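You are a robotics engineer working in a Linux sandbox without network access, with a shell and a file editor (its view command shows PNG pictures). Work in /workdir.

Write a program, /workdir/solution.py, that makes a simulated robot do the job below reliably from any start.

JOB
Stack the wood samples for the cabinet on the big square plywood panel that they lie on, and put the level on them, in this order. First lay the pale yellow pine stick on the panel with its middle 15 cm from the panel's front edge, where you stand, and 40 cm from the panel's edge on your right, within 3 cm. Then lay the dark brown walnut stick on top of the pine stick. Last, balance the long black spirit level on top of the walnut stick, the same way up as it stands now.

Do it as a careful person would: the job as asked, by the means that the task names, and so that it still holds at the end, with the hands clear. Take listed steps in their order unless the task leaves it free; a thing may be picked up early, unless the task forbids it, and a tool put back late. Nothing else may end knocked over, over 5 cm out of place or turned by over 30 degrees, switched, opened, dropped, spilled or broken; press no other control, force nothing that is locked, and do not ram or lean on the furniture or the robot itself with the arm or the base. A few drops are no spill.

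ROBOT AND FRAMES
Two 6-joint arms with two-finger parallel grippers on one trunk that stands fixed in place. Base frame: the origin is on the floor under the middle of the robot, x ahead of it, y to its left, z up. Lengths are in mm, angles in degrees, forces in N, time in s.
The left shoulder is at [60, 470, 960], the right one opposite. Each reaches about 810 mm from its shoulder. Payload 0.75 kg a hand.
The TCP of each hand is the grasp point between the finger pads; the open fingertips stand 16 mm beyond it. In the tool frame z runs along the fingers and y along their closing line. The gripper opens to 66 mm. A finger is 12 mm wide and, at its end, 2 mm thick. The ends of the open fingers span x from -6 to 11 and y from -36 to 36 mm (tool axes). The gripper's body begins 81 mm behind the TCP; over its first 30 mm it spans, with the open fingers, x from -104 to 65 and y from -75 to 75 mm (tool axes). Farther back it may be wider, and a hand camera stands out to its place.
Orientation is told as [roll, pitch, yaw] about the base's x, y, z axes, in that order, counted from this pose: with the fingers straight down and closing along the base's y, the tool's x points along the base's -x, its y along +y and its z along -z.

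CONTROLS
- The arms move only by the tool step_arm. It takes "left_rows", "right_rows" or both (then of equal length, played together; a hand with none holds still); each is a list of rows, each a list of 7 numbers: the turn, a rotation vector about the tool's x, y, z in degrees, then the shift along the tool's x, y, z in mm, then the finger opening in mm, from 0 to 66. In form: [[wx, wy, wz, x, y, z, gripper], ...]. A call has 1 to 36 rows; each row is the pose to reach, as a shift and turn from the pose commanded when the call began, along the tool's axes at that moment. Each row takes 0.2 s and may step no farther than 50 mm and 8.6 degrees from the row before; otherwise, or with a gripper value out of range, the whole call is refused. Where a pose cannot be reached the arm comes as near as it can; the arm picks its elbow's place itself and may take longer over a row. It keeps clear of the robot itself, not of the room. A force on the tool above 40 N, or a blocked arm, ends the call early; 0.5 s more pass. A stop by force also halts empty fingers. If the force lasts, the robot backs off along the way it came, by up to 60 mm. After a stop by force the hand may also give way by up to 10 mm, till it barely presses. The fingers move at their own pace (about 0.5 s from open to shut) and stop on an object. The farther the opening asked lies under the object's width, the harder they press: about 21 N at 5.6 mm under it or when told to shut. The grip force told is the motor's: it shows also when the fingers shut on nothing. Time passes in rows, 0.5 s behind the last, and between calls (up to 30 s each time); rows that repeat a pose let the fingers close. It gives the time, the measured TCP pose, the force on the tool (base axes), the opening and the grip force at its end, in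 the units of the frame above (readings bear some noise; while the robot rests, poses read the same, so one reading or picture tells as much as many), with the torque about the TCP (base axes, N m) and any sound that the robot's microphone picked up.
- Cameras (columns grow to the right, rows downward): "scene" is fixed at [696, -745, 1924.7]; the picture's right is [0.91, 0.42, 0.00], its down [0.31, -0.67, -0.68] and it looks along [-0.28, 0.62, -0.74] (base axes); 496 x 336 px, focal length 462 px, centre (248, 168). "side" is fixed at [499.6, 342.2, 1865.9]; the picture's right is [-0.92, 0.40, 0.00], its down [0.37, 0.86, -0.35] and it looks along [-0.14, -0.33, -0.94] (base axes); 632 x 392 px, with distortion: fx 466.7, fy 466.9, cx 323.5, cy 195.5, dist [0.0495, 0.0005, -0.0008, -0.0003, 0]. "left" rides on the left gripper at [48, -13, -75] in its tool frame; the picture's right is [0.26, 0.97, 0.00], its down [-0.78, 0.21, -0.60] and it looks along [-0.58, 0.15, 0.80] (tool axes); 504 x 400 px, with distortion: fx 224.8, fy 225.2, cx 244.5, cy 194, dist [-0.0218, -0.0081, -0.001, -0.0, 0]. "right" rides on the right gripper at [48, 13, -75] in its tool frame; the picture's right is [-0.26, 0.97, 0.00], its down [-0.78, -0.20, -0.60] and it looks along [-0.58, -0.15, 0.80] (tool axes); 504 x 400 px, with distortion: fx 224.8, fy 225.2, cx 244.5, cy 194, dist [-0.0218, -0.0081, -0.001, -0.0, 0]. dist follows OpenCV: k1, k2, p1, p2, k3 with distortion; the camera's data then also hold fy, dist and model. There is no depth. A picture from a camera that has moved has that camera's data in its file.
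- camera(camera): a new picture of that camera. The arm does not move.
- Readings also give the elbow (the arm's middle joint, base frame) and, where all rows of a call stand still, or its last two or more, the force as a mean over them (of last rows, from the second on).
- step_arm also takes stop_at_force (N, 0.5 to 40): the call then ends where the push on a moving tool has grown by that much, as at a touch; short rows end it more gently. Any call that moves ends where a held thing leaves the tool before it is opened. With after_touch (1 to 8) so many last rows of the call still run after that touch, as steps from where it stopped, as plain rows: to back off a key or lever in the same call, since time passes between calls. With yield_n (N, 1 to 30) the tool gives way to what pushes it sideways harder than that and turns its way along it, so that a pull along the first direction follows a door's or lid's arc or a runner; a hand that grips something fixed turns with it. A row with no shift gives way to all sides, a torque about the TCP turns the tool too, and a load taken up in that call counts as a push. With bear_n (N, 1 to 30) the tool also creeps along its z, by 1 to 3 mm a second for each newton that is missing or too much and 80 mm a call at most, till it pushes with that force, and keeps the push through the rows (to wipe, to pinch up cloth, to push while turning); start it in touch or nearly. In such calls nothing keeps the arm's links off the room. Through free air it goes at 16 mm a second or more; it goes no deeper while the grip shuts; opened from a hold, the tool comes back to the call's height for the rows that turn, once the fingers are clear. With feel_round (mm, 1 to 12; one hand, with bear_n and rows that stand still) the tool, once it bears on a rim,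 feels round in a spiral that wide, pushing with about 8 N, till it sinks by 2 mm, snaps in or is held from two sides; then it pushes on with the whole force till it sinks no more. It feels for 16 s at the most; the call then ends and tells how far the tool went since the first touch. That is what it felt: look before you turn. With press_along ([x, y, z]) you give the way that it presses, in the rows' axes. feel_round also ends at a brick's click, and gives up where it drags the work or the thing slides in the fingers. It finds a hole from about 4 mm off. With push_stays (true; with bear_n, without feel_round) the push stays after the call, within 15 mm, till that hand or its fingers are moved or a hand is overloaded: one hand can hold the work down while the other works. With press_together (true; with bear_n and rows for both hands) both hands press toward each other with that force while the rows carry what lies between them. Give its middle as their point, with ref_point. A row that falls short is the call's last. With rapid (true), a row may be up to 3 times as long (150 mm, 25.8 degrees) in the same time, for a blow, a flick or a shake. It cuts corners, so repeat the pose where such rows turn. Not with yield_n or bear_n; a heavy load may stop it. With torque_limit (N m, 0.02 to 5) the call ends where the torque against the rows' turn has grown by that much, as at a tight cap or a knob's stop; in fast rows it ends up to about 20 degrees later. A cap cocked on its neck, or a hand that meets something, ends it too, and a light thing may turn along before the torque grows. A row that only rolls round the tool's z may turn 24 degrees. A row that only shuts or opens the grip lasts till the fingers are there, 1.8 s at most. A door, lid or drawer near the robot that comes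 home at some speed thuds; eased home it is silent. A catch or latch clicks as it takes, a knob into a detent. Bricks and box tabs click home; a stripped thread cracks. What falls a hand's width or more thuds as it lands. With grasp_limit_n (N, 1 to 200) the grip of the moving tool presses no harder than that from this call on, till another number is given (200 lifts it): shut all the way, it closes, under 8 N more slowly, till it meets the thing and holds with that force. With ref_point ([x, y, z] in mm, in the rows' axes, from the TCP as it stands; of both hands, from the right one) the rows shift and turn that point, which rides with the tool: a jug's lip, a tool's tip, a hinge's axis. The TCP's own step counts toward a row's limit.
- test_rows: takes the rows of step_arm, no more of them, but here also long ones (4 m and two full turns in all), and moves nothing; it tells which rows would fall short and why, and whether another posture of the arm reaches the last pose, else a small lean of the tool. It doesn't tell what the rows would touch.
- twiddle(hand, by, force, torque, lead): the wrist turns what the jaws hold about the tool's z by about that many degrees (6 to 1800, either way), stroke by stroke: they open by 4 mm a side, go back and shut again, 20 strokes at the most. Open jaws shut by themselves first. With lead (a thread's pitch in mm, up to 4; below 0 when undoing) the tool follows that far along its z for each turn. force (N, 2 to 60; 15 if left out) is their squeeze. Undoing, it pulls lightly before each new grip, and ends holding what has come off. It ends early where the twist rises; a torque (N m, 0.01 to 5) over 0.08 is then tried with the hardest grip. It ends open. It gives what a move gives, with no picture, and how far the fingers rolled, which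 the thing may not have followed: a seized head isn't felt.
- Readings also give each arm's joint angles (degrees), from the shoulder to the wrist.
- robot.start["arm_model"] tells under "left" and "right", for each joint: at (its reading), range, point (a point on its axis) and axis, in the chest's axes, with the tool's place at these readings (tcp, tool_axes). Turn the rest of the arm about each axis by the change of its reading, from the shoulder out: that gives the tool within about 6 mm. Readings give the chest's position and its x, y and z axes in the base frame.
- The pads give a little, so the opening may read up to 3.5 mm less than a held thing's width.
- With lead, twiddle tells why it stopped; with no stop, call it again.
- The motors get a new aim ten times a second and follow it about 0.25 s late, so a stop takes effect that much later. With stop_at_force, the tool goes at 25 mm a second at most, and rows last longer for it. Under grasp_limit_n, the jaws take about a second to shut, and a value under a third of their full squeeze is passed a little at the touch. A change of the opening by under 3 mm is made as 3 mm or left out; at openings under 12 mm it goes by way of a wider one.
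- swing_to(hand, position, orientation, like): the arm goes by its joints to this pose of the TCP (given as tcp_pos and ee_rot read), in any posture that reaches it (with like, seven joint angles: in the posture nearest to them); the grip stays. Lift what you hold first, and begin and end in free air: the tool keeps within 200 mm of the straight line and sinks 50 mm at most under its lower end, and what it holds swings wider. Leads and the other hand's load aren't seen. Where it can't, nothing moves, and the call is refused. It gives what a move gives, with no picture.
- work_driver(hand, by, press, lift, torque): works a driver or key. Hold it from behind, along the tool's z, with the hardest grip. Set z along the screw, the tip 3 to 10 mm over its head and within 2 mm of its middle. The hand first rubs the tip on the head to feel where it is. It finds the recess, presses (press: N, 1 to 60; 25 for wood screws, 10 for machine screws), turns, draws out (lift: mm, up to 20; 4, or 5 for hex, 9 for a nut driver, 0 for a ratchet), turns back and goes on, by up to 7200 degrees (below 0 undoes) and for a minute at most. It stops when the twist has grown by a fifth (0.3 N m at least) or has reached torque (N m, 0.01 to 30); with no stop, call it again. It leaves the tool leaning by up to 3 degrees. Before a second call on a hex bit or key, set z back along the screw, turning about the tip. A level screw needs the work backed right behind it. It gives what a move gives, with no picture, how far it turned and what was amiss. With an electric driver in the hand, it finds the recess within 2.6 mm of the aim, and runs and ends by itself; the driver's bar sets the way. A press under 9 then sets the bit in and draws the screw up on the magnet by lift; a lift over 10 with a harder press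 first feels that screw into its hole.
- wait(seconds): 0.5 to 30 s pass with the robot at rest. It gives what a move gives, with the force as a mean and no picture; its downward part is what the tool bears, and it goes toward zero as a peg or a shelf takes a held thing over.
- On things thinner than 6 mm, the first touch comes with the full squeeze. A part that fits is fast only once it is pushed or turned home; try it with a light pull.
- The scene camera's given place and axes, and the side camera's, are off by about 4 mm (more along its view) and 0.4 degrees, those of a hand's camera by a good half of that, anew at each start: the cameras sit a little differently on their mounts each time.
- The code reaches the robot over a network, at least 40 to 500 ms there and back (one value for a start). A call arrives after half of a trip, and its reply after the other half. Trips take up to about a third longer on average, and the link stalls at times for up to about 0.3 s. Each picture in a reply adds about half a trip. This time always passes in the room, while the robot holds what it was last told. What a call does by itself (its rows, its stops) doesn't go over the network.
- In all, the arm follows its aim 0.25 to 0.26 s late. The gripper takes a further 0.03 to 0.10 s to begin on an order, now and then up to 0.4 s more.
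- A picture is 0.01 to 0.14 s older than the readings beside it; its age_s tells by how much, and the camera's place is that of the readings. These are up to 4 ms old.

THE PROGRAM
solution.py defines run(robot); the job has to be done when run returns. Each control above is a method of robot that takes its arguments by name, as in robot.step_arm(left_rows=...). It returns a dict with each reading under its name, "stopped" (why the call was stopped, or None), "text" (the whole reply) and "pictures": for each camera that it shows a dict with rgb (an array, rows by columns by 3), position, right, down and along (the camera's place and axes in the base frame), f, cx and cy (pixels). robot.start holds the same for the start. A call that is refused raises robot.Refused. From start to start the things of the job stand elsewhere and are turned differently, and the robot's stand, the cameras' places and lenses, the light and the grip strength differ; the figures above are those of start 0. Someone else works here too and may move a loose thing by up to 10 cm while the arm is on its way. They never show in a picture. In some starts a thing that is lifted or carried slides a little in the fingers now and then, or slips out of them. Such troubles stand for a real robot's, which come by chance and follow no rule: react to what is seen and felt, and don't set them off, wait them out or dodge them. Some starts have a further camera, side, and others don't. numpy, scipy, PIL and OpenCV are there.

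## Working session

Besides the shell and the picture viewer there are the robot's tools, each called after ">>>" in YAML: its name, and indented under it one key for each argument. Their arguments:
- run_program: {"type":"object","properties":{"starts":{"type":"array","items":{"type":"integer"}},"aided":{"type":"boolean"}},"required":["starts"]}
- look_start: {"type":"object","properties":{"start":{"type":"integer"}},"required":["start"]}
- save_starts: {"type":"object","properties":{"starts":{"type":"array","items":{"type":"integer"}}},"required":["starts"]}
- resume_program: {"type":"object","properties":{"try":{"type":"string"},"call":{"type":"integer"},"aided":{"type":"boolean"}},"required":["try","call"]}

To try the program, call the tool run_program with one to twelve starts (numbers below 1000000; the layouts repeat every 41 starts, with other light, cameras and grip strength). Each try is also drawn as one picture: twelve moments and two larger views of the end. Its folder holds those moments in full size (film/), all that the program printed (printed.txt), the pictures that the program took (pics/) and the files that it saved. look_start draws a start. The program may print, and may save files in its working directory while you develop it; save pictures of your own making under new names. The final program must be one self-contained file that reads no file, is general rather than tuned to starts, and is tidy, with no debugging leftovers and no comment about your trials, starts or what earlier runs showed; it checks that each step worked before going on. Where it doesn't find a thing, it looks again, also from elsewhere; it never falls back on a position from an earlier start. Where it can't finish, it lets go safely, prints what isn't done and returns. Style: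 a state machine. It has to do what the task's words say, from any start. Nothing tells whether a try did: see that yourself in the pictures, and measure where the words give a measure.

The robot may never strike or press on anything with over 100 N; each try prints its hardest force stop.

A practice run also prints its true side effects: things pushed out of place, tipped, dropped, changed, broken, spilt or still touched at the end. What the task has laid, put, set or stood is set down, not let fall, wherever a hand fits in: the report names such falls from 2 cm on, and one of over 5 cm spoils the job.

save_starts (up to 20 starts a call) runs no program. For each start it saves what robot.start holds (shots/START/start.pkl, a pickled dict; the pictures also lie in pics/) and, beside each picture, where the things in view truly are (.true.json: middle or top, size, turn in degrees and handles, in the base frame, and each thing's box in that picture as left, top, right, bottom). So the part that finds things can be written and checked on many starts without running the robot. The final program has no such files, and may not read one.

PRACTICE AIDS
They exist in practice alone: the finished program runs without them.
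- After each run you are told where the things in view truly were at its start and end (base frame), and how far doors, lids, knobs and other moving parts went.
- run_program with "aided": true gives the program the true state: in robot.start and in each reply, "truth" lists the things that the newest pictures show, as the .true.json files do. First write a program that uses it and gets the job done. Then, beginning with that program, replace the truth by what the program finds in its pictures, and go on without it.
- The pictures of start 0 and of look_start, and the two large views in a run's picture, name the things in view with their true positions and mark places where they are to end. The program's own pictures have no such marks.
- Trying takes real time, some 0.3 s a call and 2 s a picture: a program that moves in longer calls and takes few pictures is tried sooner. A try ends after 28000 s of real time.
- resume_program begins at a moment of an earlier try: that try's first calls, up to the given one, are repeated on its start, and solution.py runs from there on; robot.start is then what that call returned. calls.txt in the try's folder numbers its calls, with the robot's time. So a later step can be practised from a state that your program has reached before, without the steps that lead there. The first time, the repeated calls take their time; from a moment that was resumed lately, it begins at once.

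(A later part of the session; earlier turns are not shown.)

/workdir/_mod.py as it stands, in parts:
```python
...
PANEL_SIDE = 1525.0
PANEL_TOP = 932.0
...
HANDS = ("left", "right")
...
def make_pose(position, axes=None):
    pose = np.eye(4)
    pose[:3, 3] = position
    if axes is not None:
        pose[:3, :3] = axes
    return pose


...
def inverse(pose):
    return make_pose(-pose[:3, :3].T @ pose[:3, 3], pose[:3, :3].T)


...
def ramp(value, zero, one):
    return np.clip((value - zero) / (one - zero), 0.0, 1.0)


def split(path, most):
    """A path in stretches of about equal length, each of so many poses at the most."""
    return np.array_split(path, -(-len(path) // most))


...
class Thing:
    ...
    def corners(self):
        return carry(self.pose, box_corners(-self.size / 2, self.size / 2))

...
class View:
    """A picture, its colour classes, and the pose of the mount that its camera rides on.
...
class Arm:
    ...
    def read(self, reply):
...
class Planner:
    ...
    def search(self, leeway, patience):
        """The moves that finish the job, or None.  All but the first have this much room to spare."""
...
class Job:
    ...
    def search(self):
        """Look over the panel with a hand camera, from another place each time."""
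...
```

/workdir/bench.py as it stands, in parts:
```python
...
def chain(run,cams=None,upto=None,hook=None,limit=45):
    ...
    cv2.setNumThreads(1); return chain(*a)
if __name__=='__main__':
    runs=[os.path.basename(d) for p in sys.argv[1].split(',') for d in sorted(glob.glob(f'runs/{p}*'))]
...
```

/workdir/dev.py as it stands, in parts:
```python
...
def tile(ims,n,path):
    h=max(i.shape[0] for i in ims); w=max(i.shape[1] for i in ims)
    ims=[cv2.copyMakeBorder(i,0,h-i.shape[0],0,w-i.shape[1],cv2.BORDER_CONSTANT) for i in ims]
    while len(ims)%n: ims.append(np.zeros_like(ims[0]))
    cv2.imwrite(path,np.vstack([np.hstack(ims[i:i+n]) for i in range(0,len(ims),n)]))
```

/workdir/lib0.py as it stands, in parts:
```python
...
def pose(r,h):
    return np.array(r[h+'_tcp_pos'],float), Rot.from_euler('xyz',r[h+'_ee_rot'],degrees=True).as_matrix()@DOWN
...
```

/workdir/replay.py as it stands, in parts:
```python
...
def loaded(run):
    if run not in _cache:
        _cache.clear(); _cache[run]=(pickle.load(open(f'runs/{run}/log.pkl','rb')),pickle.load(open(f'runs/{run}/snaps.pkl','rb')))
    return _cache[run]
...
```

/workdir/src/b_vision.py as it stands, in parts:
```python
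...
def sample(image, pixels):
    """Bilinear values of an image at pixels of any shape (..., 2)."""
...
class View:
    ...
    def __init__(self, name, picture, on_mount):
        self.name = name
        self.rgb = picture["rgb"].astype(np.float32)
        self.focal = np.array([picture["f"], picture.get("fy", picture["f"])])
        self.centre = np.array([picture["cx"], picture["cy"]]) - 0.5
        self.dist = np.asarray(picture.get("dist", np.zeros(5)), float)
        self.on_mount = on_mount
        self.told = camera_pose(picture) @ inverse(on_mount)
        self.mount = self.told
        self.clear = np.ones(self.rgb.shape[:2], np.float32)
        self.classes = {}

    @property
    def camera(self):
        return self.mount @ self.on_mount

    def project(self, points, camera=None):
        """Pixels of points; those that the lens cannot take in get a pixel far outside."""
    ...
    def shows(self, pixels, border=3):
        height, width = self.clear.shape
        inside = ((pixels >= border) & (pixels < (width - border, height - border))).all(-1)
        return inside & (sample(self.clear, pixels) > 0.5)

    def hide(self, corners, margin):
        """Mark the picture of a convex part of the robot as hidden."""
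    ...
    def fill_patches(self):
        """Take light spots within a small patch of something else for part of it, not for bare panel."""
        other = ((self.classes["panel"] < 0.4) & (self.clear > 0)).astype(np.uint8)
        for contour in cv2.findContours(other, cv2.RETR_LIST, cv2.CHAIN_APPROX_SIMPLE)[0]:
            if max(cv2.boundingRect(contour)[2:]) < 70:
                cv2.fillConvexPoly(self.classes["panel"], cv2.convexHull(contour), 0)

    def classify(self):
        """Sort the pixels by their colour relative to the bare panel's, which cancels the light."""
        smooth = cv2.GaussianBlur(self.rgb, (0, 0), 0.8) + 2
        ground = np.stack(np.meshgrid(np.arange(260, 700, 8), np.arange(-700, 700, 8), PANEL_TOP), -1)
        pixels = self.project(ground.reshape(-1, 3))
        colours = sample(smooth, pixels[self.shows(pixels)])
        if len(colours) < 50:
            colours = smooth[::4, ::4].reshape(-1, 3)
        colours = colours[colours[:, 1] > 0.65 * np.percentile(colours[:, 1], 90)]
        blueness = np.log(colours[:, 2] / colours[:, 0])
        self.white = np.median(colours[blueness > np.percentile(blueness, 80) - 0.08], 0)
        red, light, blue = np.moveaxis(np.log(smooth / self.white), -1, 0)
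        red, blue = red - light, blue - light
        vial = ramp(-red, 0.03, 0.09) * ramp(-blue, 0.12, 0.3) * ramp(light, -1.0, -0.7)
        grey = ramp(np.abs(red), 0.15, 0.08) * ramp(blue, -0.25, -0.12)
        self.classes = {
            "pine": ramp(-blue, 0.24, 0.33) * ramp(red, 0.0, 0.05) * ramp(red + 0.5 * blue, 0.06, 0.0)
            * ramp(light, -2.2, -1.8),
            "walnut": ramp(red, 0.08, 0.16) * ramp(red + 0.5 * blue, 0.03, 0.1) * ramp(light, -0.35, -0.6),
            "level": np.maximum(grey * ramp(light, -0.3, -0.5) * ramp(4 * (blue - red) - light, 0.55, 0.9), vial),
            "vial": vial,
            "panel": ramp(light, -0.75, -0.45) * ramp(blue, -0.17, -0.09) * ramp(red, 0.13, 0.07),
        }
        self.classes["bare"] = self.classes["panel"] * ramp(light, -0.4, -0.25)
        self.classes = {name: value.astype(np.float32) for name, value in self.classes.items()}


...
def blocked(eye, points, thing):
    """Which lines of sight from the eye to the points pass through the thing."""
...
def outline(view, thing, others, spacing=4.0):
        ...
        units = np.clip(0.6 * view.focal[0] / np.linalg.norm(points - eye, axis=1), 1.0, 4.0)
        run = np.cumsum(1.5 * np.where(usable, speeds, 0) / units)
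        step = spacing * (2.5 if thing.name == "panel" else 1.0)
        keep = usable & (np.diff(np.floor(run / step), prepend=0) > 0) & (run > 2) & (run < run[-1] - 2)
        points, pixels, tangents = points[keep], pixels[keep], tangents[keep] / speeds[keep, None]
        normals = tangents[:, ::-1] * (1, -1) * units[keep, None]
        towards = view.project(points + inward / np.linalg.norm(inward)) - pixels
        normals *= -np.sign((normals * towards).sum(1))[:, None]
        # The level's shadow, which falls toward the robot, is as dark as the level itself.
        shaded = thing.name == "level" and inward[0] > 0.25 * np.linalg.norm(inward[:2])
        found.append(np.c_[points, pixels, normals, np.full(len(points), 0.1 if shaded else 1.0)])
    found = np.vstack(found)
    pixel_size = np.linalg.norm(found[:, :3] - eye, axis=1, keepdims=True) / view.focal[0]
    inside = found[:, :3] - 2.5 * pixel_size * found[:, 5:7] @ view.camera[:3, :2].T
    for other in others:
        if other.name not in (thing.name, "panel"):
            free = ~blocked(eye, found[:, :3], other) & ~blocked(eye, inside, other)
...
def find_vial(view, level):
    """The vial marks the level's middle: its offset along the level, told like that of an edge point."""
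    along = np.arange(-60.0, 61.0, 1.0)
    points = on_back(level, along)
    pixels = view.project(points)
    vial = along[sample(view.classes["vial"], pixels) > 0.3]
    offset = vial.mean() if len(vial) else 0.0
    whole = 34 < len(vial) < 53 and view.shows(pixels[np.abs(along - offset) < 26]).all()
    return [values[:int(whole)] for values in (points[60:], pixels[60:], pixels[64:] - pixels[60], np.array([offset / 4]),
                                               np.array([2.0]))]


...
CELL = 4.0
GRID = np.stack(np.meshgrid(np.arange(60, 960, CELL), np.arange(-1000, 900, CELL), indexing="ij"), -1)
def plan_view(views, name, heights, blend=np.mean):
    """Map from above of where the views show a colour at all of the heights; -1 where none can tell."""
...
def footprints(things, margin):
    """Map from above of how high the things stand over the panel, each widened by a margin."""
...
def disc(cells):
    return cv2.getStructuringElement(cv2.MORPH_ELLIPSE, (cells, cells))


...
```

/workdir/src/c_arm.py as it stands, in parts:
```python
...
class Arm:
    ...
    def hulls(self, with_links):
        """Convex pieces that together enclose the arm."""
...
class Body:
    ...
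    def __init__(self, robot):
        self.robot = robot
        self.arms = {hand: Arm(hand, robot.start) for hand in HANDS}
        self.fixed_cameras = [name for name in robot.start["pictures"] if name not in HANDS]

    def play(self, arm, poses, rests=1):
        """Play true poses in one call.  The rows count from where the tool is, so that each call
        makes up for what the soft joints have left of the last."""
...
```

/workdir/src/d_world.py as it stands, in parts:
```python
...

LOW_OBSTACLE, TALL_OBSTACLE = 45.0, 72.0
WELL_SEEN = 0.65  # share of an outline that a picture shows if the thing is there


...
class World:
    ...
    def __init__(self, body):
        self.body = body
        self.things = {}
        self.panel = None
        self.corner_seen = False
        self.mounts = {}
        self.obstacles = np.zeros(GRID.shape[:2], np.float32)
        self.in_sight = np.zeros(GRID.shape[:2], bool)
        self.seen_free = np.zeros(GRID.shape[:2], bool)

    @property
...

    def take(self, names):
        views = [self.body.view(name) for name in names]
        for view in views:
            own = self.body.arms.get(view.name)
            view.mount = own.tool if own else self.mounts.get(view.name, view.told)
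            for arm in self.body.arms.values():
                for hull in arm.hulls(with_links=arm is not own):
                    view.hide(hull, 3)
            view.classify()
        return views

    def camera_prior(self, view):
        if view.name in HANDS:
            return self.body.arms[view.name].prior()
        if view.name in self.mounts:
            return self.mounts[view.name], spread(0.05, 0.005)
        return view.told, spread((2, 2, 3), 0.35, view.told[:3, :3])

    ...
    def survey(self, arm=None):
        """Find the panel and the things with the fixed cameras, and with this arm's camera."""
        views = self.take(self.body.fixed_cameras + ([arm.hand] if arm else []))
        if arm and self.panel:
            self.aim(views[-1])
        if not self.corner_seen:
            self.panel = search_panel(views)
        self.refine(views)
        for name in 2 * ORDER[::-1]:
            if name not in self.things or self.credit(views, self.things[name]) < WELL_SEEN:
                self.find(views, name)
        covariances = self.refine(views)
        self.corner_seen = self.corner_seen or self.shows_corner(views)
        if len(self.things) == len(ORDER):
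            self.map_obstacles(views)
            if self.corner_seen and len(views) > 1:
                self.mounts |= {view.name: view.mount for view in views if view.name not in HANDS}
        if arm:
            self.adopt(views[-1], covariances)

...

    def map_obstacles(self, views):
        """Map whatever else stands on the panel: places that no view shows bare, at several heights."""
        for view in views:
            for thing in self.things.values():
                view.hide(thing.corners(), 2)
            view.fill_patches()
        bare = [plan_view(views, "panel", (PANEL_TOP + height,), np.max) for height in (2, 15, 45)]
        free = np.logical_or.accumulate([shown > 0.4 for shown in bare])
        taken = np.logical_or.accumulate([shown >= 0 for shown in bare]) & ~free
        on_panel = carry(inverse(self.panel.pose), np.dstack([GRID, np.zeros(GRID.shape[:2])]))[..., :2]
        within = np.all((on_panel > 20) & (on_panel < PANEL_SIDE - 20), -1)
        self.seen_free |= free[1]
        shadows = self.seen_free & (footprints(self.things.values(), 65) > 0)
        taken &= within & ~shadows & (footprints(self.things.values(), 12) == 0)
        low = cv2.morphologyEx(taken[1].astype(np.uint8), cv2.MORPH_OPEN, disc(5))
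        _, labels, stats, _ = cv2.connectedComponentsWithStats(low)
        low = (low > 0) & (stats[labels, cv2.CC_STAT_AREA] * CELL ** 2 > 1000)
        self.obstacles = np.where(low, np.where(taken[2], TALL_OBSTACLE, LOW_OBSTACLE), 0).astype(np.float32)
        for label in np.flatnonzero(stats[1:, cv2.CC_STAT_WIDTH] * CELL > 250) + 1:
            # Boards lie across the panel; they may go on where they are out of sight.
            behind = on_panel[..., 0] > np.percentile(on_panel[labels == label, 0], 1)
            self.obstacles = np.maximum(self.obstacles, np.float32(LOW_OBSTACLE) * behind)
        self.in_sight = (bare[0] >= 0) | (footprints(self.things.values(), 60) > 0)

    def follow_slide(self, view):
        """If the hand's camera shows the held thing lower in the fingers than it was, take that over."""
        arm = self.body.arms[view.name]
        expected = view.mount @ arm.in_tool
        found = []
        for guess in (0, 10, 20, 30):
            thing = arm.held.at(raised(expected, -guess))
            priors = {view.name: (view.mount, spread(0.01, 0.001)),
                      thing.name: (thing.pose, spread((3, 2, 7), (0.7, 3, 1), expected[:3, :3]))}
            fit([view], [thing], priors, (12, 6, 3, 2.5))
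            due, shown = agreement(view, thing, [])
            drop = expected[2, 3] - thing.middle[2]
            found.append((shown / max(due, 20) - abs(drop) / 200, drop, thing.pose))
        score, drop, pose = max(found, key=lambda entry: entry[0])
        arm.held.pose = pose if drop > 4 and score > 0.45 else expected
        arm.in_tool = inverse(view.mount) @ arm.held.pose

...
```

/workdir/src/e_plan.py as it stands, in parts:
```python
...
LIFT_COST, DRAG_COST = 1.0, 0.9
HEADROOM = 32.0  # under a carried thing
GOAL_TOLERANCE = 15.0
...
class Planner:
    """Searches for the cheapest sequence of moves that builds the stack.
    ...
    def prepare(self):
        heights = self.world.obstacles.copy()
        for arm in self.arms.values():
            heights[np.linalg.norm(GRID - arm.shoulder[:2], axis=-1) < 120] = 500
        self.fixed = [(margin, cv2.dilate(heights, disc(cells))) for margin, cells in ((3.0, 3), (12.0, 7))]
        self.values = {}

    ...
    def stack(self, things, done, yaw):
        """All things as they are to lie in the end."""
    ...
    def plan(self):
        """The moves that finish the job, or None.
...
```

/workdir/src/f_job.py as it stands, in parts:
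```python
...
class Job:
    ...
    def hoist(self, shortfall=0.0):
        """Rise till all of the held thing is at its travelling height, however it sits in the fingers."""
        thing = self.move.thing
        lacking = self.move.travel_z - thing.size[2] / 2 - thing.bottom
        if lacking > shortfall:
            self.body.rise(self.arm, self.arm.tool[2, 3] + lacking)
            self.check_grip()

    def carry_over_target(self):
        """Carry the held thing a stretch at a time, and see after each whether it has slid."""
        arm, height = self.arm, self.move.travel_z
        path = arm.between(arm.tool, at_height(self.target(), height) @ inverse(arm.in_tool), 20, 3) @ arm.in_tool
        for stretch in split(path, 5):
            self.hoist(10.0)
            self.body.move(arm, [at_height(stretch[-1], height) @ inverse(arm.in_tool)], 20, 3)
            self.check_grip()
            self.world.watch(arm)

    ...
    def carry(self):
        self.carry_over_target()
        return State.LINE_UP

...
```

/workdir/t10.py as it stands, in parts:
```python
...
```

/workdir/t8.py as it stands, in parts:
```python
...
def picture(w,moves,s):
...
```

View /workdir/v/a.png

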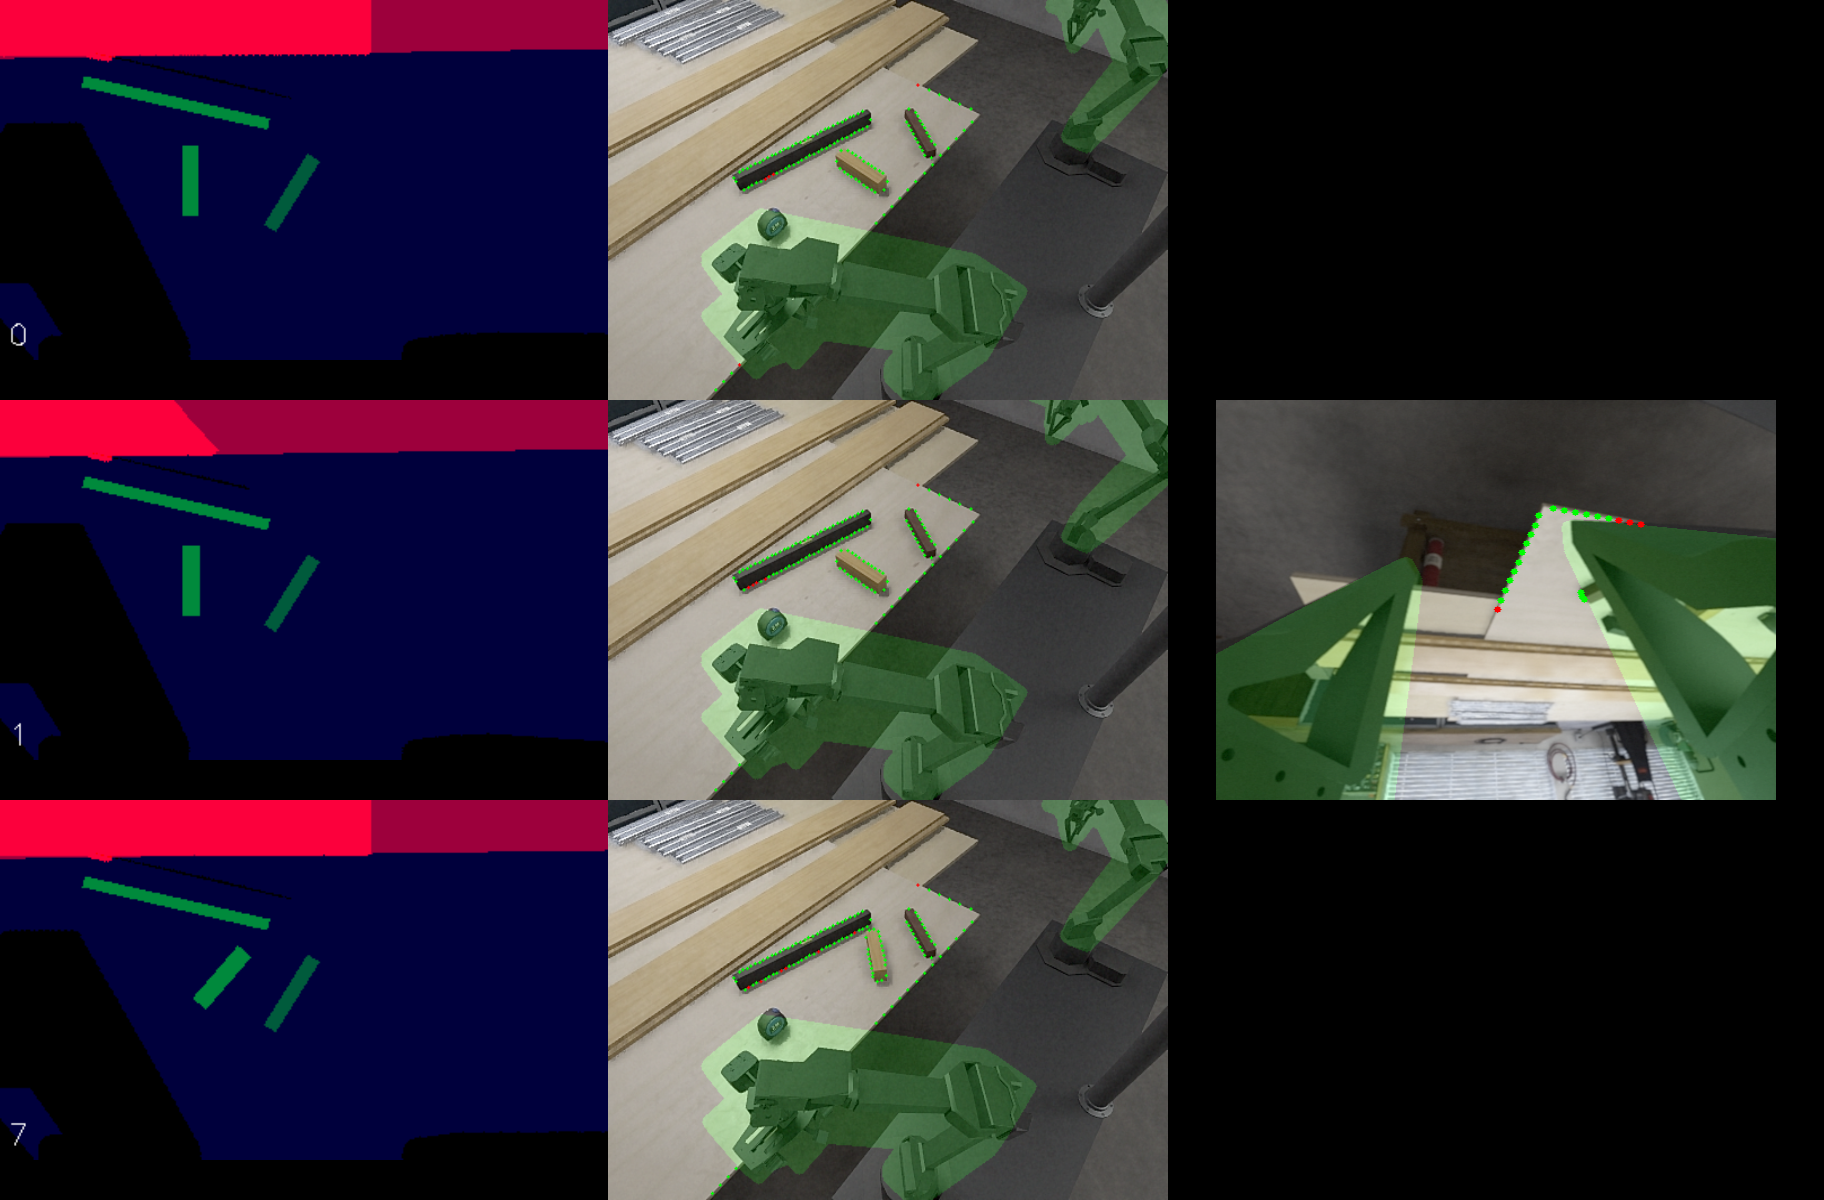

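```bash
cd /workdir && export OMP_NUM_THREADS=1 && sed -n '12,56p' runs/013_start44/trace.txt | grep -v "^   #" | cut -c1-300; grep -n "LOOK.*\['" runs/013_start44/trace.txt | cut -c1-300
```

```text
PLAN 
 PLAN 1.6s
    pine L lift s0 p34 r0 o66/66 (403,93,0)->(395,-20,-100) z34 c1.6
    walnut R lift s0 p24 r0 o62/62 (382,-241,120)->(395,-20,80) z79 c1.4
    level R drag s-206 p34 r0 o54/54 (540,79,83)->(500,-100,75) z0 c1.2
    level R lift s0 p34 r0 o54/54 (500,-100,75)->(395,-20,80) z110 c1.4
APPROACH 
 LOOK[2] 0.5s [] err [-4.9 11.7  7.1  0.8 -1.7 -0.2] sd [2.0 1.0 0.5 0.2 0.3 0.3] l(541,80,955|83.4) w(382,-242,947|120.2) p(404,94,955|-0.1)  TRUTH p(413,81,955|0.0 t0.0) w(390,-252,947|-60.0 t0.0) l(550,67,955|-97.0 t0.0)
 LOOK[3] 0.3s [] err [-6.0 11.1  6.7  0.6 -1.6 -0.3] sd [2.1 1.4 0.3 0.3 0.2 0.4] l(542,80,955|83.3) w(382,-242,947|120.2) p(404,94,955|0.1)  TRUTH p(413,81,955|0.0 t0.0) w(390,-252,947|-60.0 t0.0) l(550,67,955|-97.0 t0.0)
GRASP 
LIFT [-115.0  -11.6    0.0    0.1    0.1  100.3]
 LOOK[4] 0.5s [] err [-6.1 10.8  6.5  0.6 -1.6 -0.3] sd [2.0 1.3 1.0 0.4 0.3 0.4] l(541,80,955|83.4) w(382,-242,947|120.2) p(404,94,987|0.6)  TRUTH p(414,81,987|1.0 t1.0) w(390,-252,947|-60.0 t0.0) l(550,67,955|-97.0 t0.0)
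      off [-114.3  -11.2   32.3    0.3    1.0  100.6] in hand [ 2.2  0.0 -1.8 -0.0 -0.3 -0.1]
CARRY [-114.3  -11.2   32.3    0.3    1.0  100.6]
 WATCH 0.1s off [-96.5  -8.4  40.4   0.4  -0.1  85.8] in hand [ 2.2  0.0 -1.8 -0.0 -0.3 -0.1]  TRUTH p(413,62,994|-14.0 t0.0) w(390,-252,947|-60.0 t0.0) l(550,67,955|-97.0 t0.0)
 WATCH 0.1s off [-80.7  -8.6  33.9   0.3   0.9  70.8] in hand [ 2.2  0.0 -1.8 -0.0 -0.3 -0.1]  TRUTH p(409,46,986|-29.0 t1.0) w(390,-252,947|-60.0 t0.0) l(550,67,955|-97.0 t0.0)
 WATCH 0.1s off [-66.6  -8.3  35.2   0.5   0.4  56.1] in hand [ 2.2  0.0 -1.8 -0.0 -0.3 -0.1]  TRUTH p(405,32,986|-44.0 t1.0) w(390,-252,947|-60.0 t0.0) l(550,67,955|-97.0 t0.0)
 WATCH 0.2s off [-47.8  -5.6  48.0   1.0  -1.2  41.4] in hand [ 2.2  0.0 -1.8 -0.0 -0.3 -0.1]  TRUTH p(403,14,997|-59.0 t0.0) w(390,-252,947|-60.0 t0.0) l(550,67,955|-97.0 t0.0)
 WATCH 0.1s off [-30.6  -3.6  34.3   0.4   0.1  26.7] in hand [ 2.2  0.0 -1.8 -0.0 -0.3 -0.1]  TRUTH p(401,-4,982|-74.0 t2.0) w(390,-252,947|-60.0 t0.0) l(550,67,955|-97.0 t0.0)
 WATCH 0.2s off [-14.2  -0.2  34.1   0.1   0.4  12.0] in hand [ 2.2  0.0 -1.8 -0.0 -0.3 -0.1]  TRUTH p(401,-20,980|-88.0 t2.0) w(390,-252,947|-60.0 t0.0) l(550,67,955|-97.0 t0.0)
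 WATCH 0.2s off [ 0.3  0.5 33.0  0.2 -0.2 -0.2] in hand [ 2.2  0.0 -1.8 -0.0 -0.3 -0.1]  TRUTH p(399,-34,979|259.0 t2.0) w(390,-252,947|-60.0 t0.0) l(550,67,955|-97.0 t0.0)
LINE_UP [ 0.3  0.5 33.0  0.2 -0.2 -0.2]
 LOOK[5] 0.4s ['pine'] err [-6.1 10.8  6.5  0.6 -1.6 -0.3] sd [2.0 1.3 1.0 0.4 0.3 0.4] l(541,79,955|83.4) w(382,-242,947|120.2) p(393,-25,983|-100.6)  TRUTH p(399,-34,979|259.0 t2.0) w(390,-252,947|-60.0 t0.0) l(550,67,955|-97.0 t0.0)
      off [ 4.8 -1.0 27.7  0.4  2.3 -0.6] in hand [ 2.2  0.0 -1.8 -0.0 -0.3 -0.1]
UPSET the pine was not where it had been
RECOVER [ 4.8 -1.0 27.7  0.4  2.3 -0.6]
 WATCH 0.1s off [ -4.3 -97.2  14.8  -0.2   1.9 -85.7] in hand [ 2.2  0.0 -1.8 -0.0 -0.3 -0.1]  TRUTH p(403,-18,961|-87.0 t3.0) w(390,-252,947|-60.0 t0.0) l(550,67,955|-97.0 t0.0)
49: LOOK[5] 0.4s ['pine'] err [-6.1 10.8  6.5  0.6 -1.6 -0.3] sd [2.0 1.3 1.0 0.4 0.3 0.4] l(541,79,955|83.4) w(382,-242,947|120.2) p(393,-25,983|-100.6)  TRUTH p(399,-34,979|259.0 t2.0) w(390,-252,947|-60.0 t0.0) l(550,67,955|-97.0 t0.0)
127: LOOK[12] 0.6s ['pine'] err [-5.8 10.7  6.2  0.7 -1.5 -0.3] sd [1.8 1.3 1.0 0.3 0.3 0.4] l(541,80,955|83.4) w(382,-242,947|120.3) p(393,-24,984|-100.2)  TRUTH p(400,-34,981|260.0 t2.0) w(390,-252,947|-60.0 t0.0) l(550,67,955|-97.0 t0.0)
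```

```bash
cd /workdir && export OMP_NUM_THREADS=1 && python t10.py 013_start44 5 cls | tail -6; sed -n '50,80p' runs/013_start44/trace.txt | cut -c1-220
```

```text
(5, 'H', 'pine', ['pine'], array([1.5, 2.2, 3.6, 0.4, 0.4]))
left [-6.1 10.8  6.5  0.6 -1.6 -0.3] [2.  1.3 1.  0.4 0.3 0.4]
right [-2.2  8.6  2.  -1.  -1.7  1.3] [6.1 3.5 3.9 0.5 1.1 0.4]
    level [540.9  79.4 955. ] [ 0.  -0.  83.4] [('left', [17.0, 0.0], 0.0), ('scene', [44.0, 43.0], 0.0)]
    walnut [ 382.1 -241.8  947.2] [ -0.    0.  120.3] [('left', [5.0, 3.0], 0.0), ('scene', [48.0, 43.0], 0.0)]
    pine [393.4 -25.  982.6] [   2.3    1.4 -100.6] [('left', [46.0, 0.0], 44.0), ('scene', [16.0, 16.0], 0.0)]
      off [ 4.8 -1.0 27.7  0.4  2.3 -0.6] in hand [ 2.2  0.0 -1.8 -0.0 -0.3 -0.1]
UPSET the pine was not where it had been
RECOVER [ 4.8 -1.0 27.7  0.4  2.3 -0.6]
   #38 t68 l n6 g0 [404.9, -17.5, 971.7] [-3.6, -33.7, -83.8] F [18.5, -19.5, 0.0] w 38.3 29.9   
 WATCH 0.1s off [ -4.3 -97.2  14.8  -0.2   1.9 -85.7] in hand [ 2.2  0.0 -1.8 -0.0 -0.3 -0.1]  TRUTH p(403,-18,961|-87.0 t3.0) w(390,-252,947|-60.0 t0.0) l(550,67,955|-97.0 t0.0)
   #40 t71 l n3 g0 [403.9, -16.0, 991.0] [-3.8, -33.1, -83.1] F [0.0, 0.3, -9.7] w 38.3 29.0   
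   #41 t73 l n7 g0 [404.9, -0.9, 996.7] [-1.8, -35.2, -69.9] F [17.1, -16.6, 0.9] w 38.3 29.2   
 WATCH 0.1s off [ -4.8 -80.9  39.7  -0.2  -0.9 -70.8] in hand [ 2.2  0.0 -1.8 -0.0 -0.3 -0.1]  TRUTH p(403,-2,987|-72.0 t0.0) w(390,-252,947|-60.0 t0.0) l(550,67,955|-97.0 t0.0)
   #43 t77 l n7 g0 [405.9, 17.0, 992.0] [-2.1, -33.9, -54.5] F [14.8, -17.5, 0.2] w 38.3 29.6   
 WATCH 0.2s off [ -4.5 -63.6  35.1   0.0   0.1 -55.6] in hand [ 2.2  0.0 -1.8 -0.0 -0.3 -0.1]  TRUTH p(405,16,984|-57.0 t1.0) w(390,-252,947|-60.0 t0.0) l(550,67,955|-97.0 t0.0)
   #45 t80 l n6 g0 [407.6, 33.7, 991.7] [-1.6, -34.0, -40.4] F [13.1, -16.5, -1.0] w 38.3 29.5   
 WATCH 0.1s off [ -3.8 -46.4  34.9   0.1  -0.4 -41.2] in hand [ 2.2  0.0 -1.8 -0.0 -0.3 -0.1]  TRUTH p(407,33,985|-42.0 t0.0) w(390,-252,947|-60.0 t0.0) l(550,67,955|-97.0 t0.0)
   #47 t83 l n7 g0 [408.3, 51.1, 990.8] [-1.5, -33.4, -25.7] F [5.1, -5.7, -5.7] w 38.3 28.7   
 WATCH 0.1s off [ -2.7 -30.6  34.2   0.1  -0.2 -26.4] in hand [ 2.2  0.0 -1.8 -0.0 -0.3 -0.1]  TRUTH p(409,49,986|-27.0 t0.0) w(390,-252,947|-60.0 t0.0) l(550,67,955|-97.0 t0.0)
   #49 t86 l n6 g0 [409.1, 70.1, 992.8] [-1.7, -33.2, -11.2] F [0.0, 2.9, -8.0] w 38.3 28.6   
 WATCH 0.2s off [ -2.8 -12.1  35.9  -0.5  -0.2 -12.1] in hand [ 2.2  0.0 -1.8 -0.0 -0.3 -0.1]  TRUTH p(410,67,990|-13.0 t1.0) w(390,-252,947|-60.0 t0.0) l(550,67,955|-97.0 t0.0)
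   #51 t90 l n6 g0 [411.1, 83.7, 1004.1] [-2.1, -33.5, 1.0] F [-9.1, 15.4, -5.9] w 38.3 28.5   
 WATCH 0.2s off [-0.4  0.5 47.2 -1.0 -0.7 -0.1] in hand [ 2.2  0.0 -1.8 -0.0 -0.3 -0.1]  TRUTH p(413,81,1002|-1.0 t2.0) w(390,-252,947|-60.0 t0.0) l(550,67,955|-97.0 t0.0)
   #53 t92 l n4 g0 [413.0, 81.5, 985.7] [-1.3, -33.3, 1.1] F [2.3, -2.7, 4.9] w 38.3 28.8   
LINE_UP [ 1.0 -1.1 28.9 -0.5 -0.5  0.5]
 LOOK[6] 0.5s [] err [-4.6  8.4  8.1  0.1 -1.7 -0.2] sd [1.8 1.4 1.1 0.4 0.4 0.5] l(541,79,955|83.4) w(382,-242,947|120.2) p(406,88,987|-0.6)  TRUTH p(415,78,983|0.0 t1.0) w(390,-252,947|-60.0 t0.0) l(550,67,955|-97.0 t0
      off [ 2.4 -5.0 31.6 -1.0 -2.5 -0.3] in hand [ 3.1  1.0 -3.2  0.0  1.6  0.9]
   #56 t96 l n3 g0 [410.1, 83.9, 970.6] [-0.4, -30.9, 0.6] F [1.5, -2.6, 3.7] w 38.3 29.1   
 LOOK[7] 0.5s [] err [-4.5  7.2  7.0 -0.4 -1.6 -0.2] sd [1.8 1.6 1.2 0.4 0.4 0.5] l(541,79,955|83.4) w(382,-242,947|120.2) p(403,90,970|-0.5)  TRUTH p(411,81,968|0.0 t1.0) w(390,-252,947|-60.0 t0.0) l(550,67,955|-97.0 t0
      off [-1.1 -3.3 15.0 -0.9  0.4 -0.1] in hand [ 3.1  0.8 -2.8  0.2  1.1  0.7]
SET_DOWN [-1.1 -3.3 15.0 -0.9  0.4 -0.1]
   #59 t100 l n3 g0 [410.6, 87.5, 964.1] [0.0, -30.5, 0.4] F [3.0, -5.0, 4.2] w 38.3 28.8   
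   #60 t101 l n3 g0 [411.8, 87.1, 962.4] [-0.2, -30.6, 0.5] F [1.1, -3.7, 5.1] w 38.3 29.2   
   #61 t103 l n3 g0 [412.2, 87.3, 959.6] [-0.2, -30.8, 0.5] F [1.0, -3.2, 5.4] w 38.3 29.6   
   #62 t104 l n3 g0 [412.5, 87.4, 957.7] [-0.5, -31.0, 0.8] F [1.3, -3.6, 5.9] w 38.3 29.1   
   #63 t106 l n3 g0 [413.5, 86.7, 957.1] [-0.7, -31.4, 0.8] F [3.5, -7.8, 13.0] w 38.3 29.3   
```

View /workdir/v/a.png

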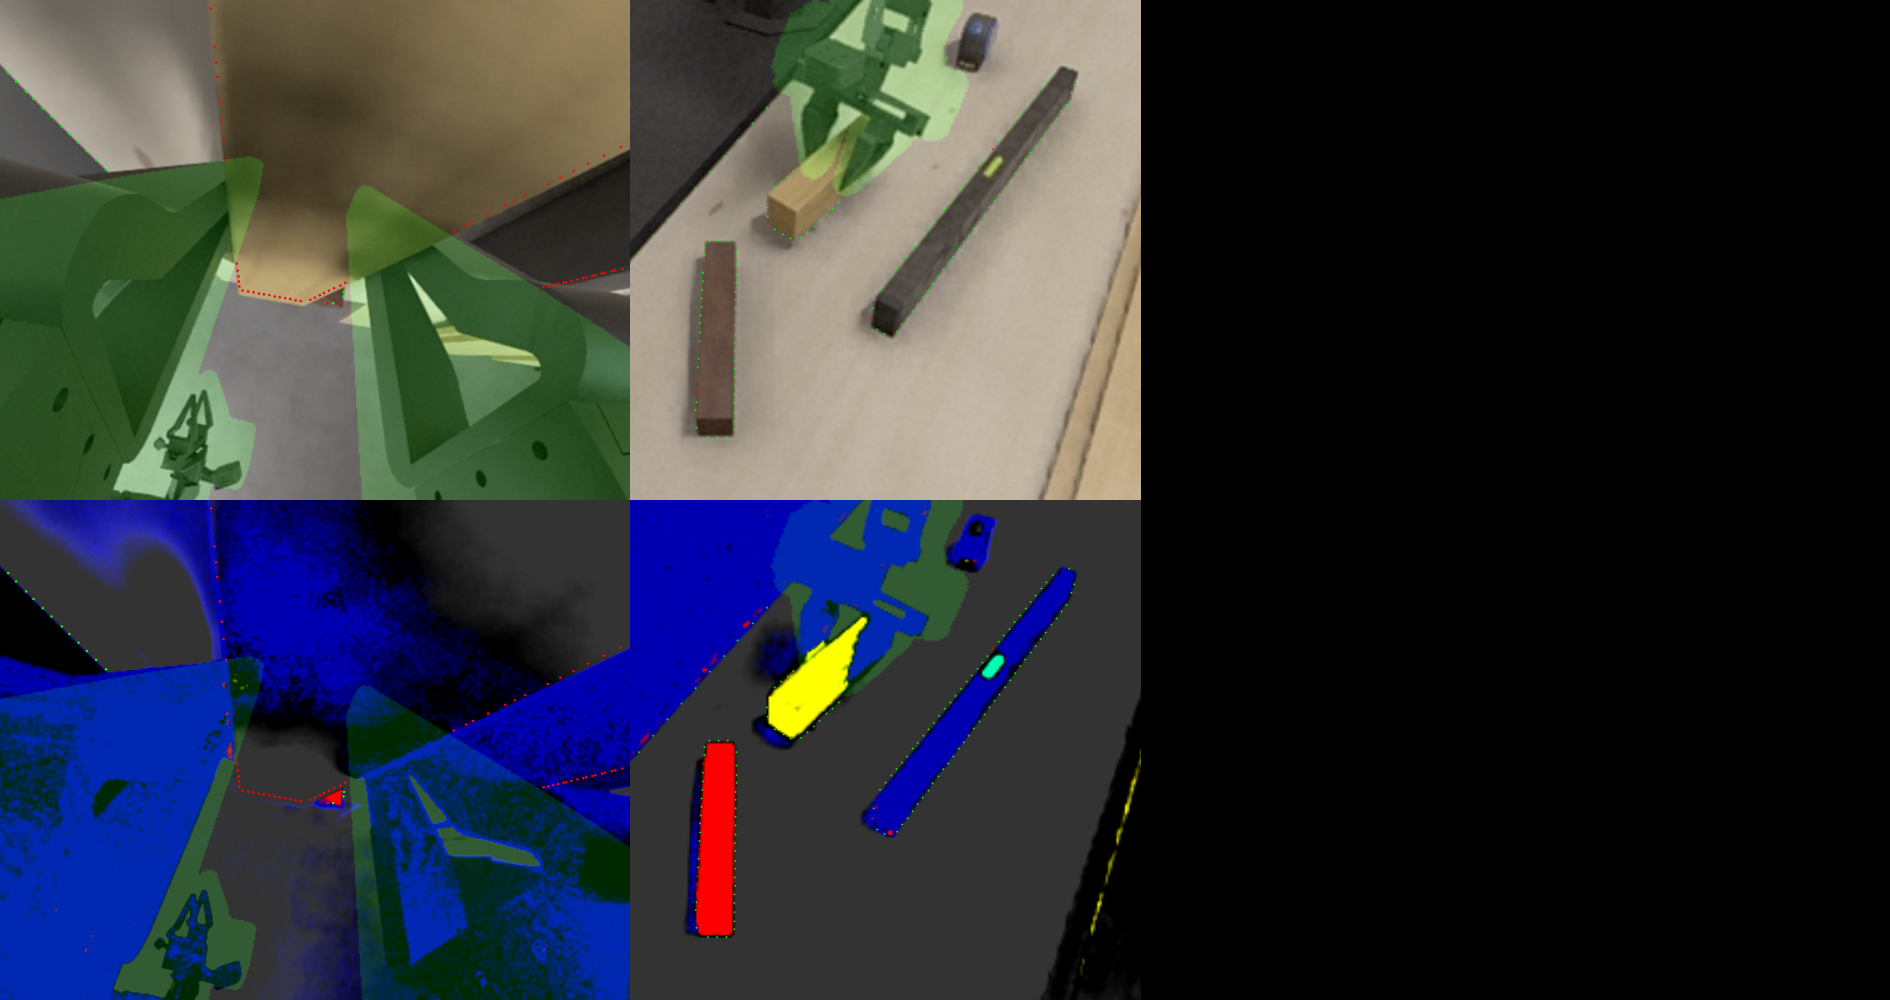

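```bash
cd /workdir && export OMP_NUM_THREADS=1 && cat > t22.py <<'EOF'
"""true height of carried things against the plan"""
import sys,glob,re,numpy as np
R=[]
for p in sys.argv[1].split(','):
  for d in sorted(glob.glob(f'runs/{p}*')):
    L=open(d+'/trace.txt').read().split('\n'); state=''
    for i,l in enumerate(L):
        if l.startswith(' PLAN') and L[i+1].strip():
            m=L[i+1].split(); name=m[0]; z=re.search(r' z(\d+)',L[i+1]); rise=int(z.group(1)) if z else 0; z0={'pine':955,'walnut':947,'level':955}.get(name,0)
        if l[:1].isalpha(): state=l.split()[0]
        if l.startswith(' WATCH') and 'TRUTH' in l:
            t=re.search(name[0]+r'\((-?\d+),(-?\d+),(\d+)\|(\S+) t(\S+)\)',l.split('TRUTH')[1])
            R.append((int(t.group(3))-z0-rise,float(t.group(5)),d[5:],i,name,state))
R.sort(); print(len(R),np.percentile([r[0] for r in R],[1,5,25,50,75,95])); print(*R[:14],sep='\n')
EOF
python t22.py 011,012,013; cat > t23.py <<'EOF'
from bench import *
run=sys.argv[1]; W=[]
cl=View.classify
def c2(s,*a): cl(s,*a); W.append((s.name,s.white.copy()))
View.classify=c2
chain(run)
np.set_printoptions(precision=2)
for n in ('left','right'): print(n,' '.join('%d(%.2f,%.2f)'%(w[1],np.log(w[0]/w[1]),np.log(w[2]/w[1])) for k,w in W if k==n))
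EOF
python t23.py 013_start44; python t23.py 013_start47
```

```text
270 [-22.31 -12.65  -3.     0.     5.    17.  ]
(-28, 3.0, '013_start44', 53, 'pine', 'RECOVER')
(-28, 4.0, '013_start44', 131, 'pine', 'RECOVER')
(-23, 2.0, '012_start27', 218, 'level', 'CARRY')
(-22, 2.0, '012_start25', 170, 'level', 'CARRY')
(-20, 2.0, '012_start22', 165, 'level', 'CARRY')
(-18, 1.0, '013_start41', 168, 'level', 'CARRY')
(-18, 2.0, '012_start23', 277, 'level', 'CARRY')
(-17, 1.0, '012_start22', 83, 'walnut', 'CARRY')
(-17, 1.0, '013_start42', 170, 'level', 'CARRY')
(-16, 1.0, '013_start44', 202, 'pine', 'CARRY')
(-16, 1.0, '013_start45', 130, 'walnut', 'CARRY')
(-15, 2.0, '012_start23', 118, 'pine', 'CARRY')
(-14, 2.0, '012_start26', 128, 'level', 'CARRY')
(-14, 3.0, '012_start20', 221, 'level', 'CARRY')
left 131(0.07,-0.11) 134(0.07,-0.11) 136(0.07,-0.12) 134(0.18,-0.47) 138(0.07,-0.12) 115(0.07,-0.12) 132(0.07,-0.11) 138(0.07,-0.12) 138(0.07,-0.12) 133(0.17,-0.47) 136(0.07,-0.12) 136(0.07,-0.12) 139(0.07,-0.11) 138(0.07,-0.11) 127(0.07,-0.12) 122(0.08,-0.12)
right 139(0.04,-0.08) 131(0.06,-0.10) 135(0.06,-0.10) 121(0.06,-0.11) 133(0.06,-0.09) 140(0.05,-0.09) 135(0.05,-0.10) 136(0.05,-0.10) 141(0.05,-0.09) 137(0.05,-0.09) 129(0.06,-0.11) 135(0.05,-0.09) 129(0.05,-0.09)
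left 160(0.08,-0.09) 163(0.08,-0.09)
right 169(0.05,-0.06) 140(0.05,-0.06) 145(0.05,-0.06) 131(0.06,-0.08) 143(0.06,-0.07) 163(0.06,-0.06) 165(0.05,-0.07) 162(0.05,-0.06) 154(0.05,-0.07) 147(0.05,-0.07) 141(0.04,-0.06) 148(0.06,-0.07) 155(0.06,-0.07) 149(0.05,-0.07) 143(0.05,-0.07) 146(0.05,-0.07) 158(0.05,-0.06) 163(0.05,-0.07) 150(0.06,-0.07) 149(0.05,-0.08)
```

```bash
cd /workdir && export OMP_NUM_THREADS=1 && python - <<'EOF'
p='src/b_vision.py'; s=open(p).read()
old=s[s.index("    def classify(self):"):s.index("        red, light, blue = np.moveaxis")]
new='''    def classify(self, things, last_white):
        """Sort the pixels by their colour relative to the bare panel's, which cancels the light."""
        smooth = cv2.GaussianBlur(self.rgb, (0, 0), 0.8) + 2
        ground = np.stack(np.meshgrid(np.arange(260, 700, 8), np.arange(-700, 700, 8), PANEL_TOP), -1).reshape(-1, 3)
        for thing in things:
            ground = ground[~blocked(self.camera[:3, 3], ground, thing)]
        pixels = self.project(ground)
        colours = np.vstack([sample(smooth, pixels[self.shows(pixels)]), np.tile(last_white, (20, 1))])
        colours = colours[colours[:, 1] > 0.65 * np.percentile(colours[:, 1], 90)]
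        blueness = np.log(colours[:, 2] / colours[:, 0])
        self.white = np.median(colours[blueness > np.percentile(blueness, 80) - 0.08], 0)
'''
s=s.replace(old,new)
s=s.replace("        self.classes = {}\n","        self.white = None  # the colour of the bare panel\n        self.classes = {}\n")
s=s.replace("""        grey = ramp(np.abs(red), 0.15, 0.08) * ramp(blue, -0.25, -0.12)
""","""        grey = ramp(np.abs(red), 0.15, 0.08) * ramp(blue, -0.25, -0.12) * ramp(light, -0.3, -0.5)
        no_shadow = ramp(4 * (blue - red) - light, 0.55, 0.9)  # the level is darker than a shadow, or bluer
""")
s=s.replace("np.maximum(grey * ramp(light, -0.3, -0.5) * ramp(4 * (blue - red) - light, 0.55, 0.9), vial)","np.maximum(grey * no_shadow, vial)")
s=s.replace("# The level's shadow, which falls toward the robot, is as dark as the level itself.","# The level's shadow, which falls toward the robot, may be as dark as the level itself.")
s=s.replace("""    return [values[:int(whole)] for values in (points[60:], pixels[60:], pixels[64:] - pixels[60], np.array([offset / 4]),
                                               np.array([2.0]))]
""","""    found = (points[60], pixels[60], pixels[64] - pixels[60], offset / 4, 2.0)
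    return [np.array([value])[:int(whole)] for value in found]
""")
open(p,'w').write(s)

p='src/c_arm.py'; s=open(p).read()
s=s.replace("""if name not in HANDS]

    def play""","""if name not in HANDS]
        self.first_views = [View(name, robot.start["pictures"][name], np.eye(4)) for name in self.fixed_cameras]

    def play""")
open(p,'w').write(s)

p='src/d_world.py'; s=open(p).read()
s=s.replace("""        self.obstacles = np.zeros(GRID.shape[:2], np.float32)
        self.in_sight = np.zeros(GRID.shape[:2], bool)
        self.seen_free = np.zeros(GRID.shape[:2], bool)
""","""        self.whites = {}
        self.obstacles = np.zeros(GRID.shape[:2], np.float32)
        self.in_sight, self.ever_seen, self.ever_free = np.zeros((3, *GRID.shape[:2]), bool)
        self.taken = np.zeros((len(MAP_HEIGHTS), *GRID.shape[:2]), bool)
        self.first_views = [self.prepare(view) for view in body.first_views]
""")
old=s[s.index("    def take(self, names):"):s.index("    def camera_prior")]
new='''    def prepare(self, view):
        own = self.body.arms.get(view.name)
        view.mount = own.tool if own else self.mounts.get(view.name, view.told)
        for arm in self.body.arms.values():
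            for hull in arm.hulls(with_links=arm is not own):
                view.hide(hull, 3)
        view.classify(self.things.values(), self.whites.get(view.name, (150, 140, 130)))
        self.whites[view.name] = view.white
        return view

    def take(self, names):
        return [self.prepare(view) for view in [self.body.view(name) for name in names]]

'''
s=s.replace(old,new)
s=s.replace("""LOW_OBSTACLE, TALL_OBSTACLE = 45.0, 72.0
""","""LOW_OBSTACLE, TALL_OBSTACLE = 45.0, 72.0
MAP_HEIGHTS = (2, 15, 45)
""")
s=s.replace("""            self.map_obstacles(views)
            if self.corner_seen""","""            if self.first_views:  # before the arms were parked, they hid other parts of the panel
                for first, view in zip(self.first_views, views):
                    first.mount = view.mount
                self.note_ground(self.first_views)
                self.first_views = []
            self.note_ground(views)
            self.map_obstacles()
            if self.corner_seen""")
old=s[s.index("    def map_obstacles(self, views):"):s.index("    def follow_slide")]
new='''    def note_ground(self, views):
        """Note the places that no view shows bare, at several heights.  What is hidden stays as last seen."""
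        for view in views:
            for thing in self.things.values():
                view.hide(thing.corners(), 2)
            view.fill_patches()
        bare = np.array([plan_view(views, "panel", (PANEL_TOP + height,), np.max) for height in MAP_HEIGHTS])
        free = np.logical_or.accumulate(bare > 0.4)
        self.taken = np.where(np.logical_or.accumulate(bare >= 0), ~free, self.taken)
        self.in_sight = (bare[0] >= 0) | (footprints(self.things.values(), 60) > 0)
        self.ever_seen |= self.in_sight
        self.ever_free |= free[1]

    def map_obstacles(self):
        """Map how high whatever else stands on the panel.  Anything may stand where no camera has looked."""
        on_panel = carry(inverse(self.panel.pose), np.dstack([GRID, np.zeros(GRID.shape[:2])]))[..., :2]
        within = np.all((on_panel > 20) & (on_panel < PANEL_SIDE - 20), -1)
        shadows = self.ever_free & (footprints(self.things.values(), 65) > 0)
        taken = self.taken & within & ~shadows & (footprints(self.things.values(), 12) == 0)
        low, unknown = (cv2.morphologyEx(cells.astype(np.uint8), cv2.MORPH_OPEN, disc(5))
                        for cells in (taken[1], within & ~self.ever_seen))
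        _, labels, stats, _ = cv2.connectedComponentsWithStats(low)
        low = (low > 0) & (stats[labels, cv2.CC_STAT_AREA] * CELL ** 2 > 1000)
        for label in np.flatnonzero(stats[1:, cv2.CC_STAT_WIDTH] * CELL > 250) + 1:
            # Boards lie across the panel; they may go on where they are out of sight.
            low |= on_panel[..., 0] > np.percentile(on_panel[labels == label, 0], 1)
        tall = (low & taken[2]) | (unknown > 0)
        self.obstacles = np.maximum(LOW_OBSTACLE * low, TALL_OBSTACLE * tall).astype(np.float32)

'''
s=s.replace(old,new)
open(p,'w').write(s)
p='src/e_plan.py'; s=open(p).read(); s=s.replace("HEADROOM = 32.0","HEADROOM = 40.0"); open(p,'w').write(s)
p='src/f_job.py'; s=open(p).read(); s=s.replace("self.hoist(10.0)","self.hoist(8.0)"); open(p,'w').write(s)
EOF
cat > t24.py <<'EOF'
"""first maps and plans of logged runs"""
from bench import *
from t8 import picture,describe
HOLDS={}
def one(run):
    cv2.setNumThreads(1); cams=['scene'] if 'scene' in sys.argv else None
    log,snaps=loaded(run); k=[s[0] for s in snaps+[('look',)]].index('look')-1
    w,T,out=chain(run,cams,upto=k); t0=time.time(); P=Planner(w); P.holds=HOLDS; moves=P.plan() if len(w.things)==3 else None
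    im=picture(w,moves,run[9:]); tape=[t for t in log[0][2].get('truth',[]) if 'tape' in t['name']]
    Pn=T['panel'].pose@make_pose([762.5-564,762.5-9,0]); c=(Pn[:2,3]-GRID[0,0])/CELL
    cv2.rectangle(im,(int(404-c[1]-9),int(224-c[0]-4)),(int(404-c[1]+9),int(224-c[0]+4)),(255,255,255),1)
    return im,f'{run} {time.time()-t0:.0f}s {len(moves) if moves else None}'
if __name__=='__main__':
    runs=[os.path.basename(d) for p in sys.argv[1].split(',') for d in sorted(glob.glob(f'runs/{p}*'))]
    with Pool(2) as p: res=p.map(one,runs,1)
    print(' | '.join(r[1][9:] for r in res)); tile([r[0] for r in res],6,'v/a.png')
EOF
python t10.py 013_start44 5 | tail -6; time python t24.py 010,011,012,013 scene
```

```text
(5, 'H', 'pine', [], array([-0.2,  0.5, -0.1,  0.4, -0.3]))
left [-9.5 10.1 -3.   2.5 -0.6 -0.7] [1.2 2.6 0.4 0.2 0.2 0.3]
right [-2.2  8.5  1.9 -1.  -1.7  1.3] [6.1 3.5 3.9 0.5 1.1 0.4]
    level [540.9  79.3 955. ] [ 0.  -0.  83.4] [('left', [14.0, 3.0], 0.0), ('scene', [44.0, 43.0], 0.0)]
    walnut [ 382.1 -241.9  947.2] [ -0.    0.  120.2] [('left', [5.0, 5.0], 0.0), ('scene', [48.0, 43.0], 0.0)]
    pine [392.  -23.1 978.9] [   0.1    2.  -100.6] [('left', [43.0, 41.0], 0.0), ('scene', [16.0, 16.0], 0.0)]
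0 1s 4 | 1 1s 4 | 2 1s 5 | 3 1s 4 | 4 1s 5 | 5 1s 4 | 10 1s 4 | 11 1s 5 | 12 6s 5 | 13 9s 6 | 14 1s 5 | 15 1s 5 | 16 2s 5 | 17 1s 4 | 6 2s 6 | 7 1s 6 | 8 1s 5 | 9 1s 4 | 18 2s 4 | 19 1s 4 | 20 1s 5 | 21 3s 4 | 22 1s 4 | 23 1s 6 | 24 7s 6 | 25 1s 4 | 26 1s 3 | 27 1s 4 | 28 1s 5 | 29 1s 4 | 41 1s 4 | 42 1s 4 | 43 1s 5 | 44 1s 4 | 45 1s 5 | 46 1s 4 | 47 2s 6 | 48 1s 6 | 49 1s 5 | 50 1s 4 | 51 1s 4 | 52 1s 5
real	1m0.461s
user	1m57.804s
sys	0m1.178s
```

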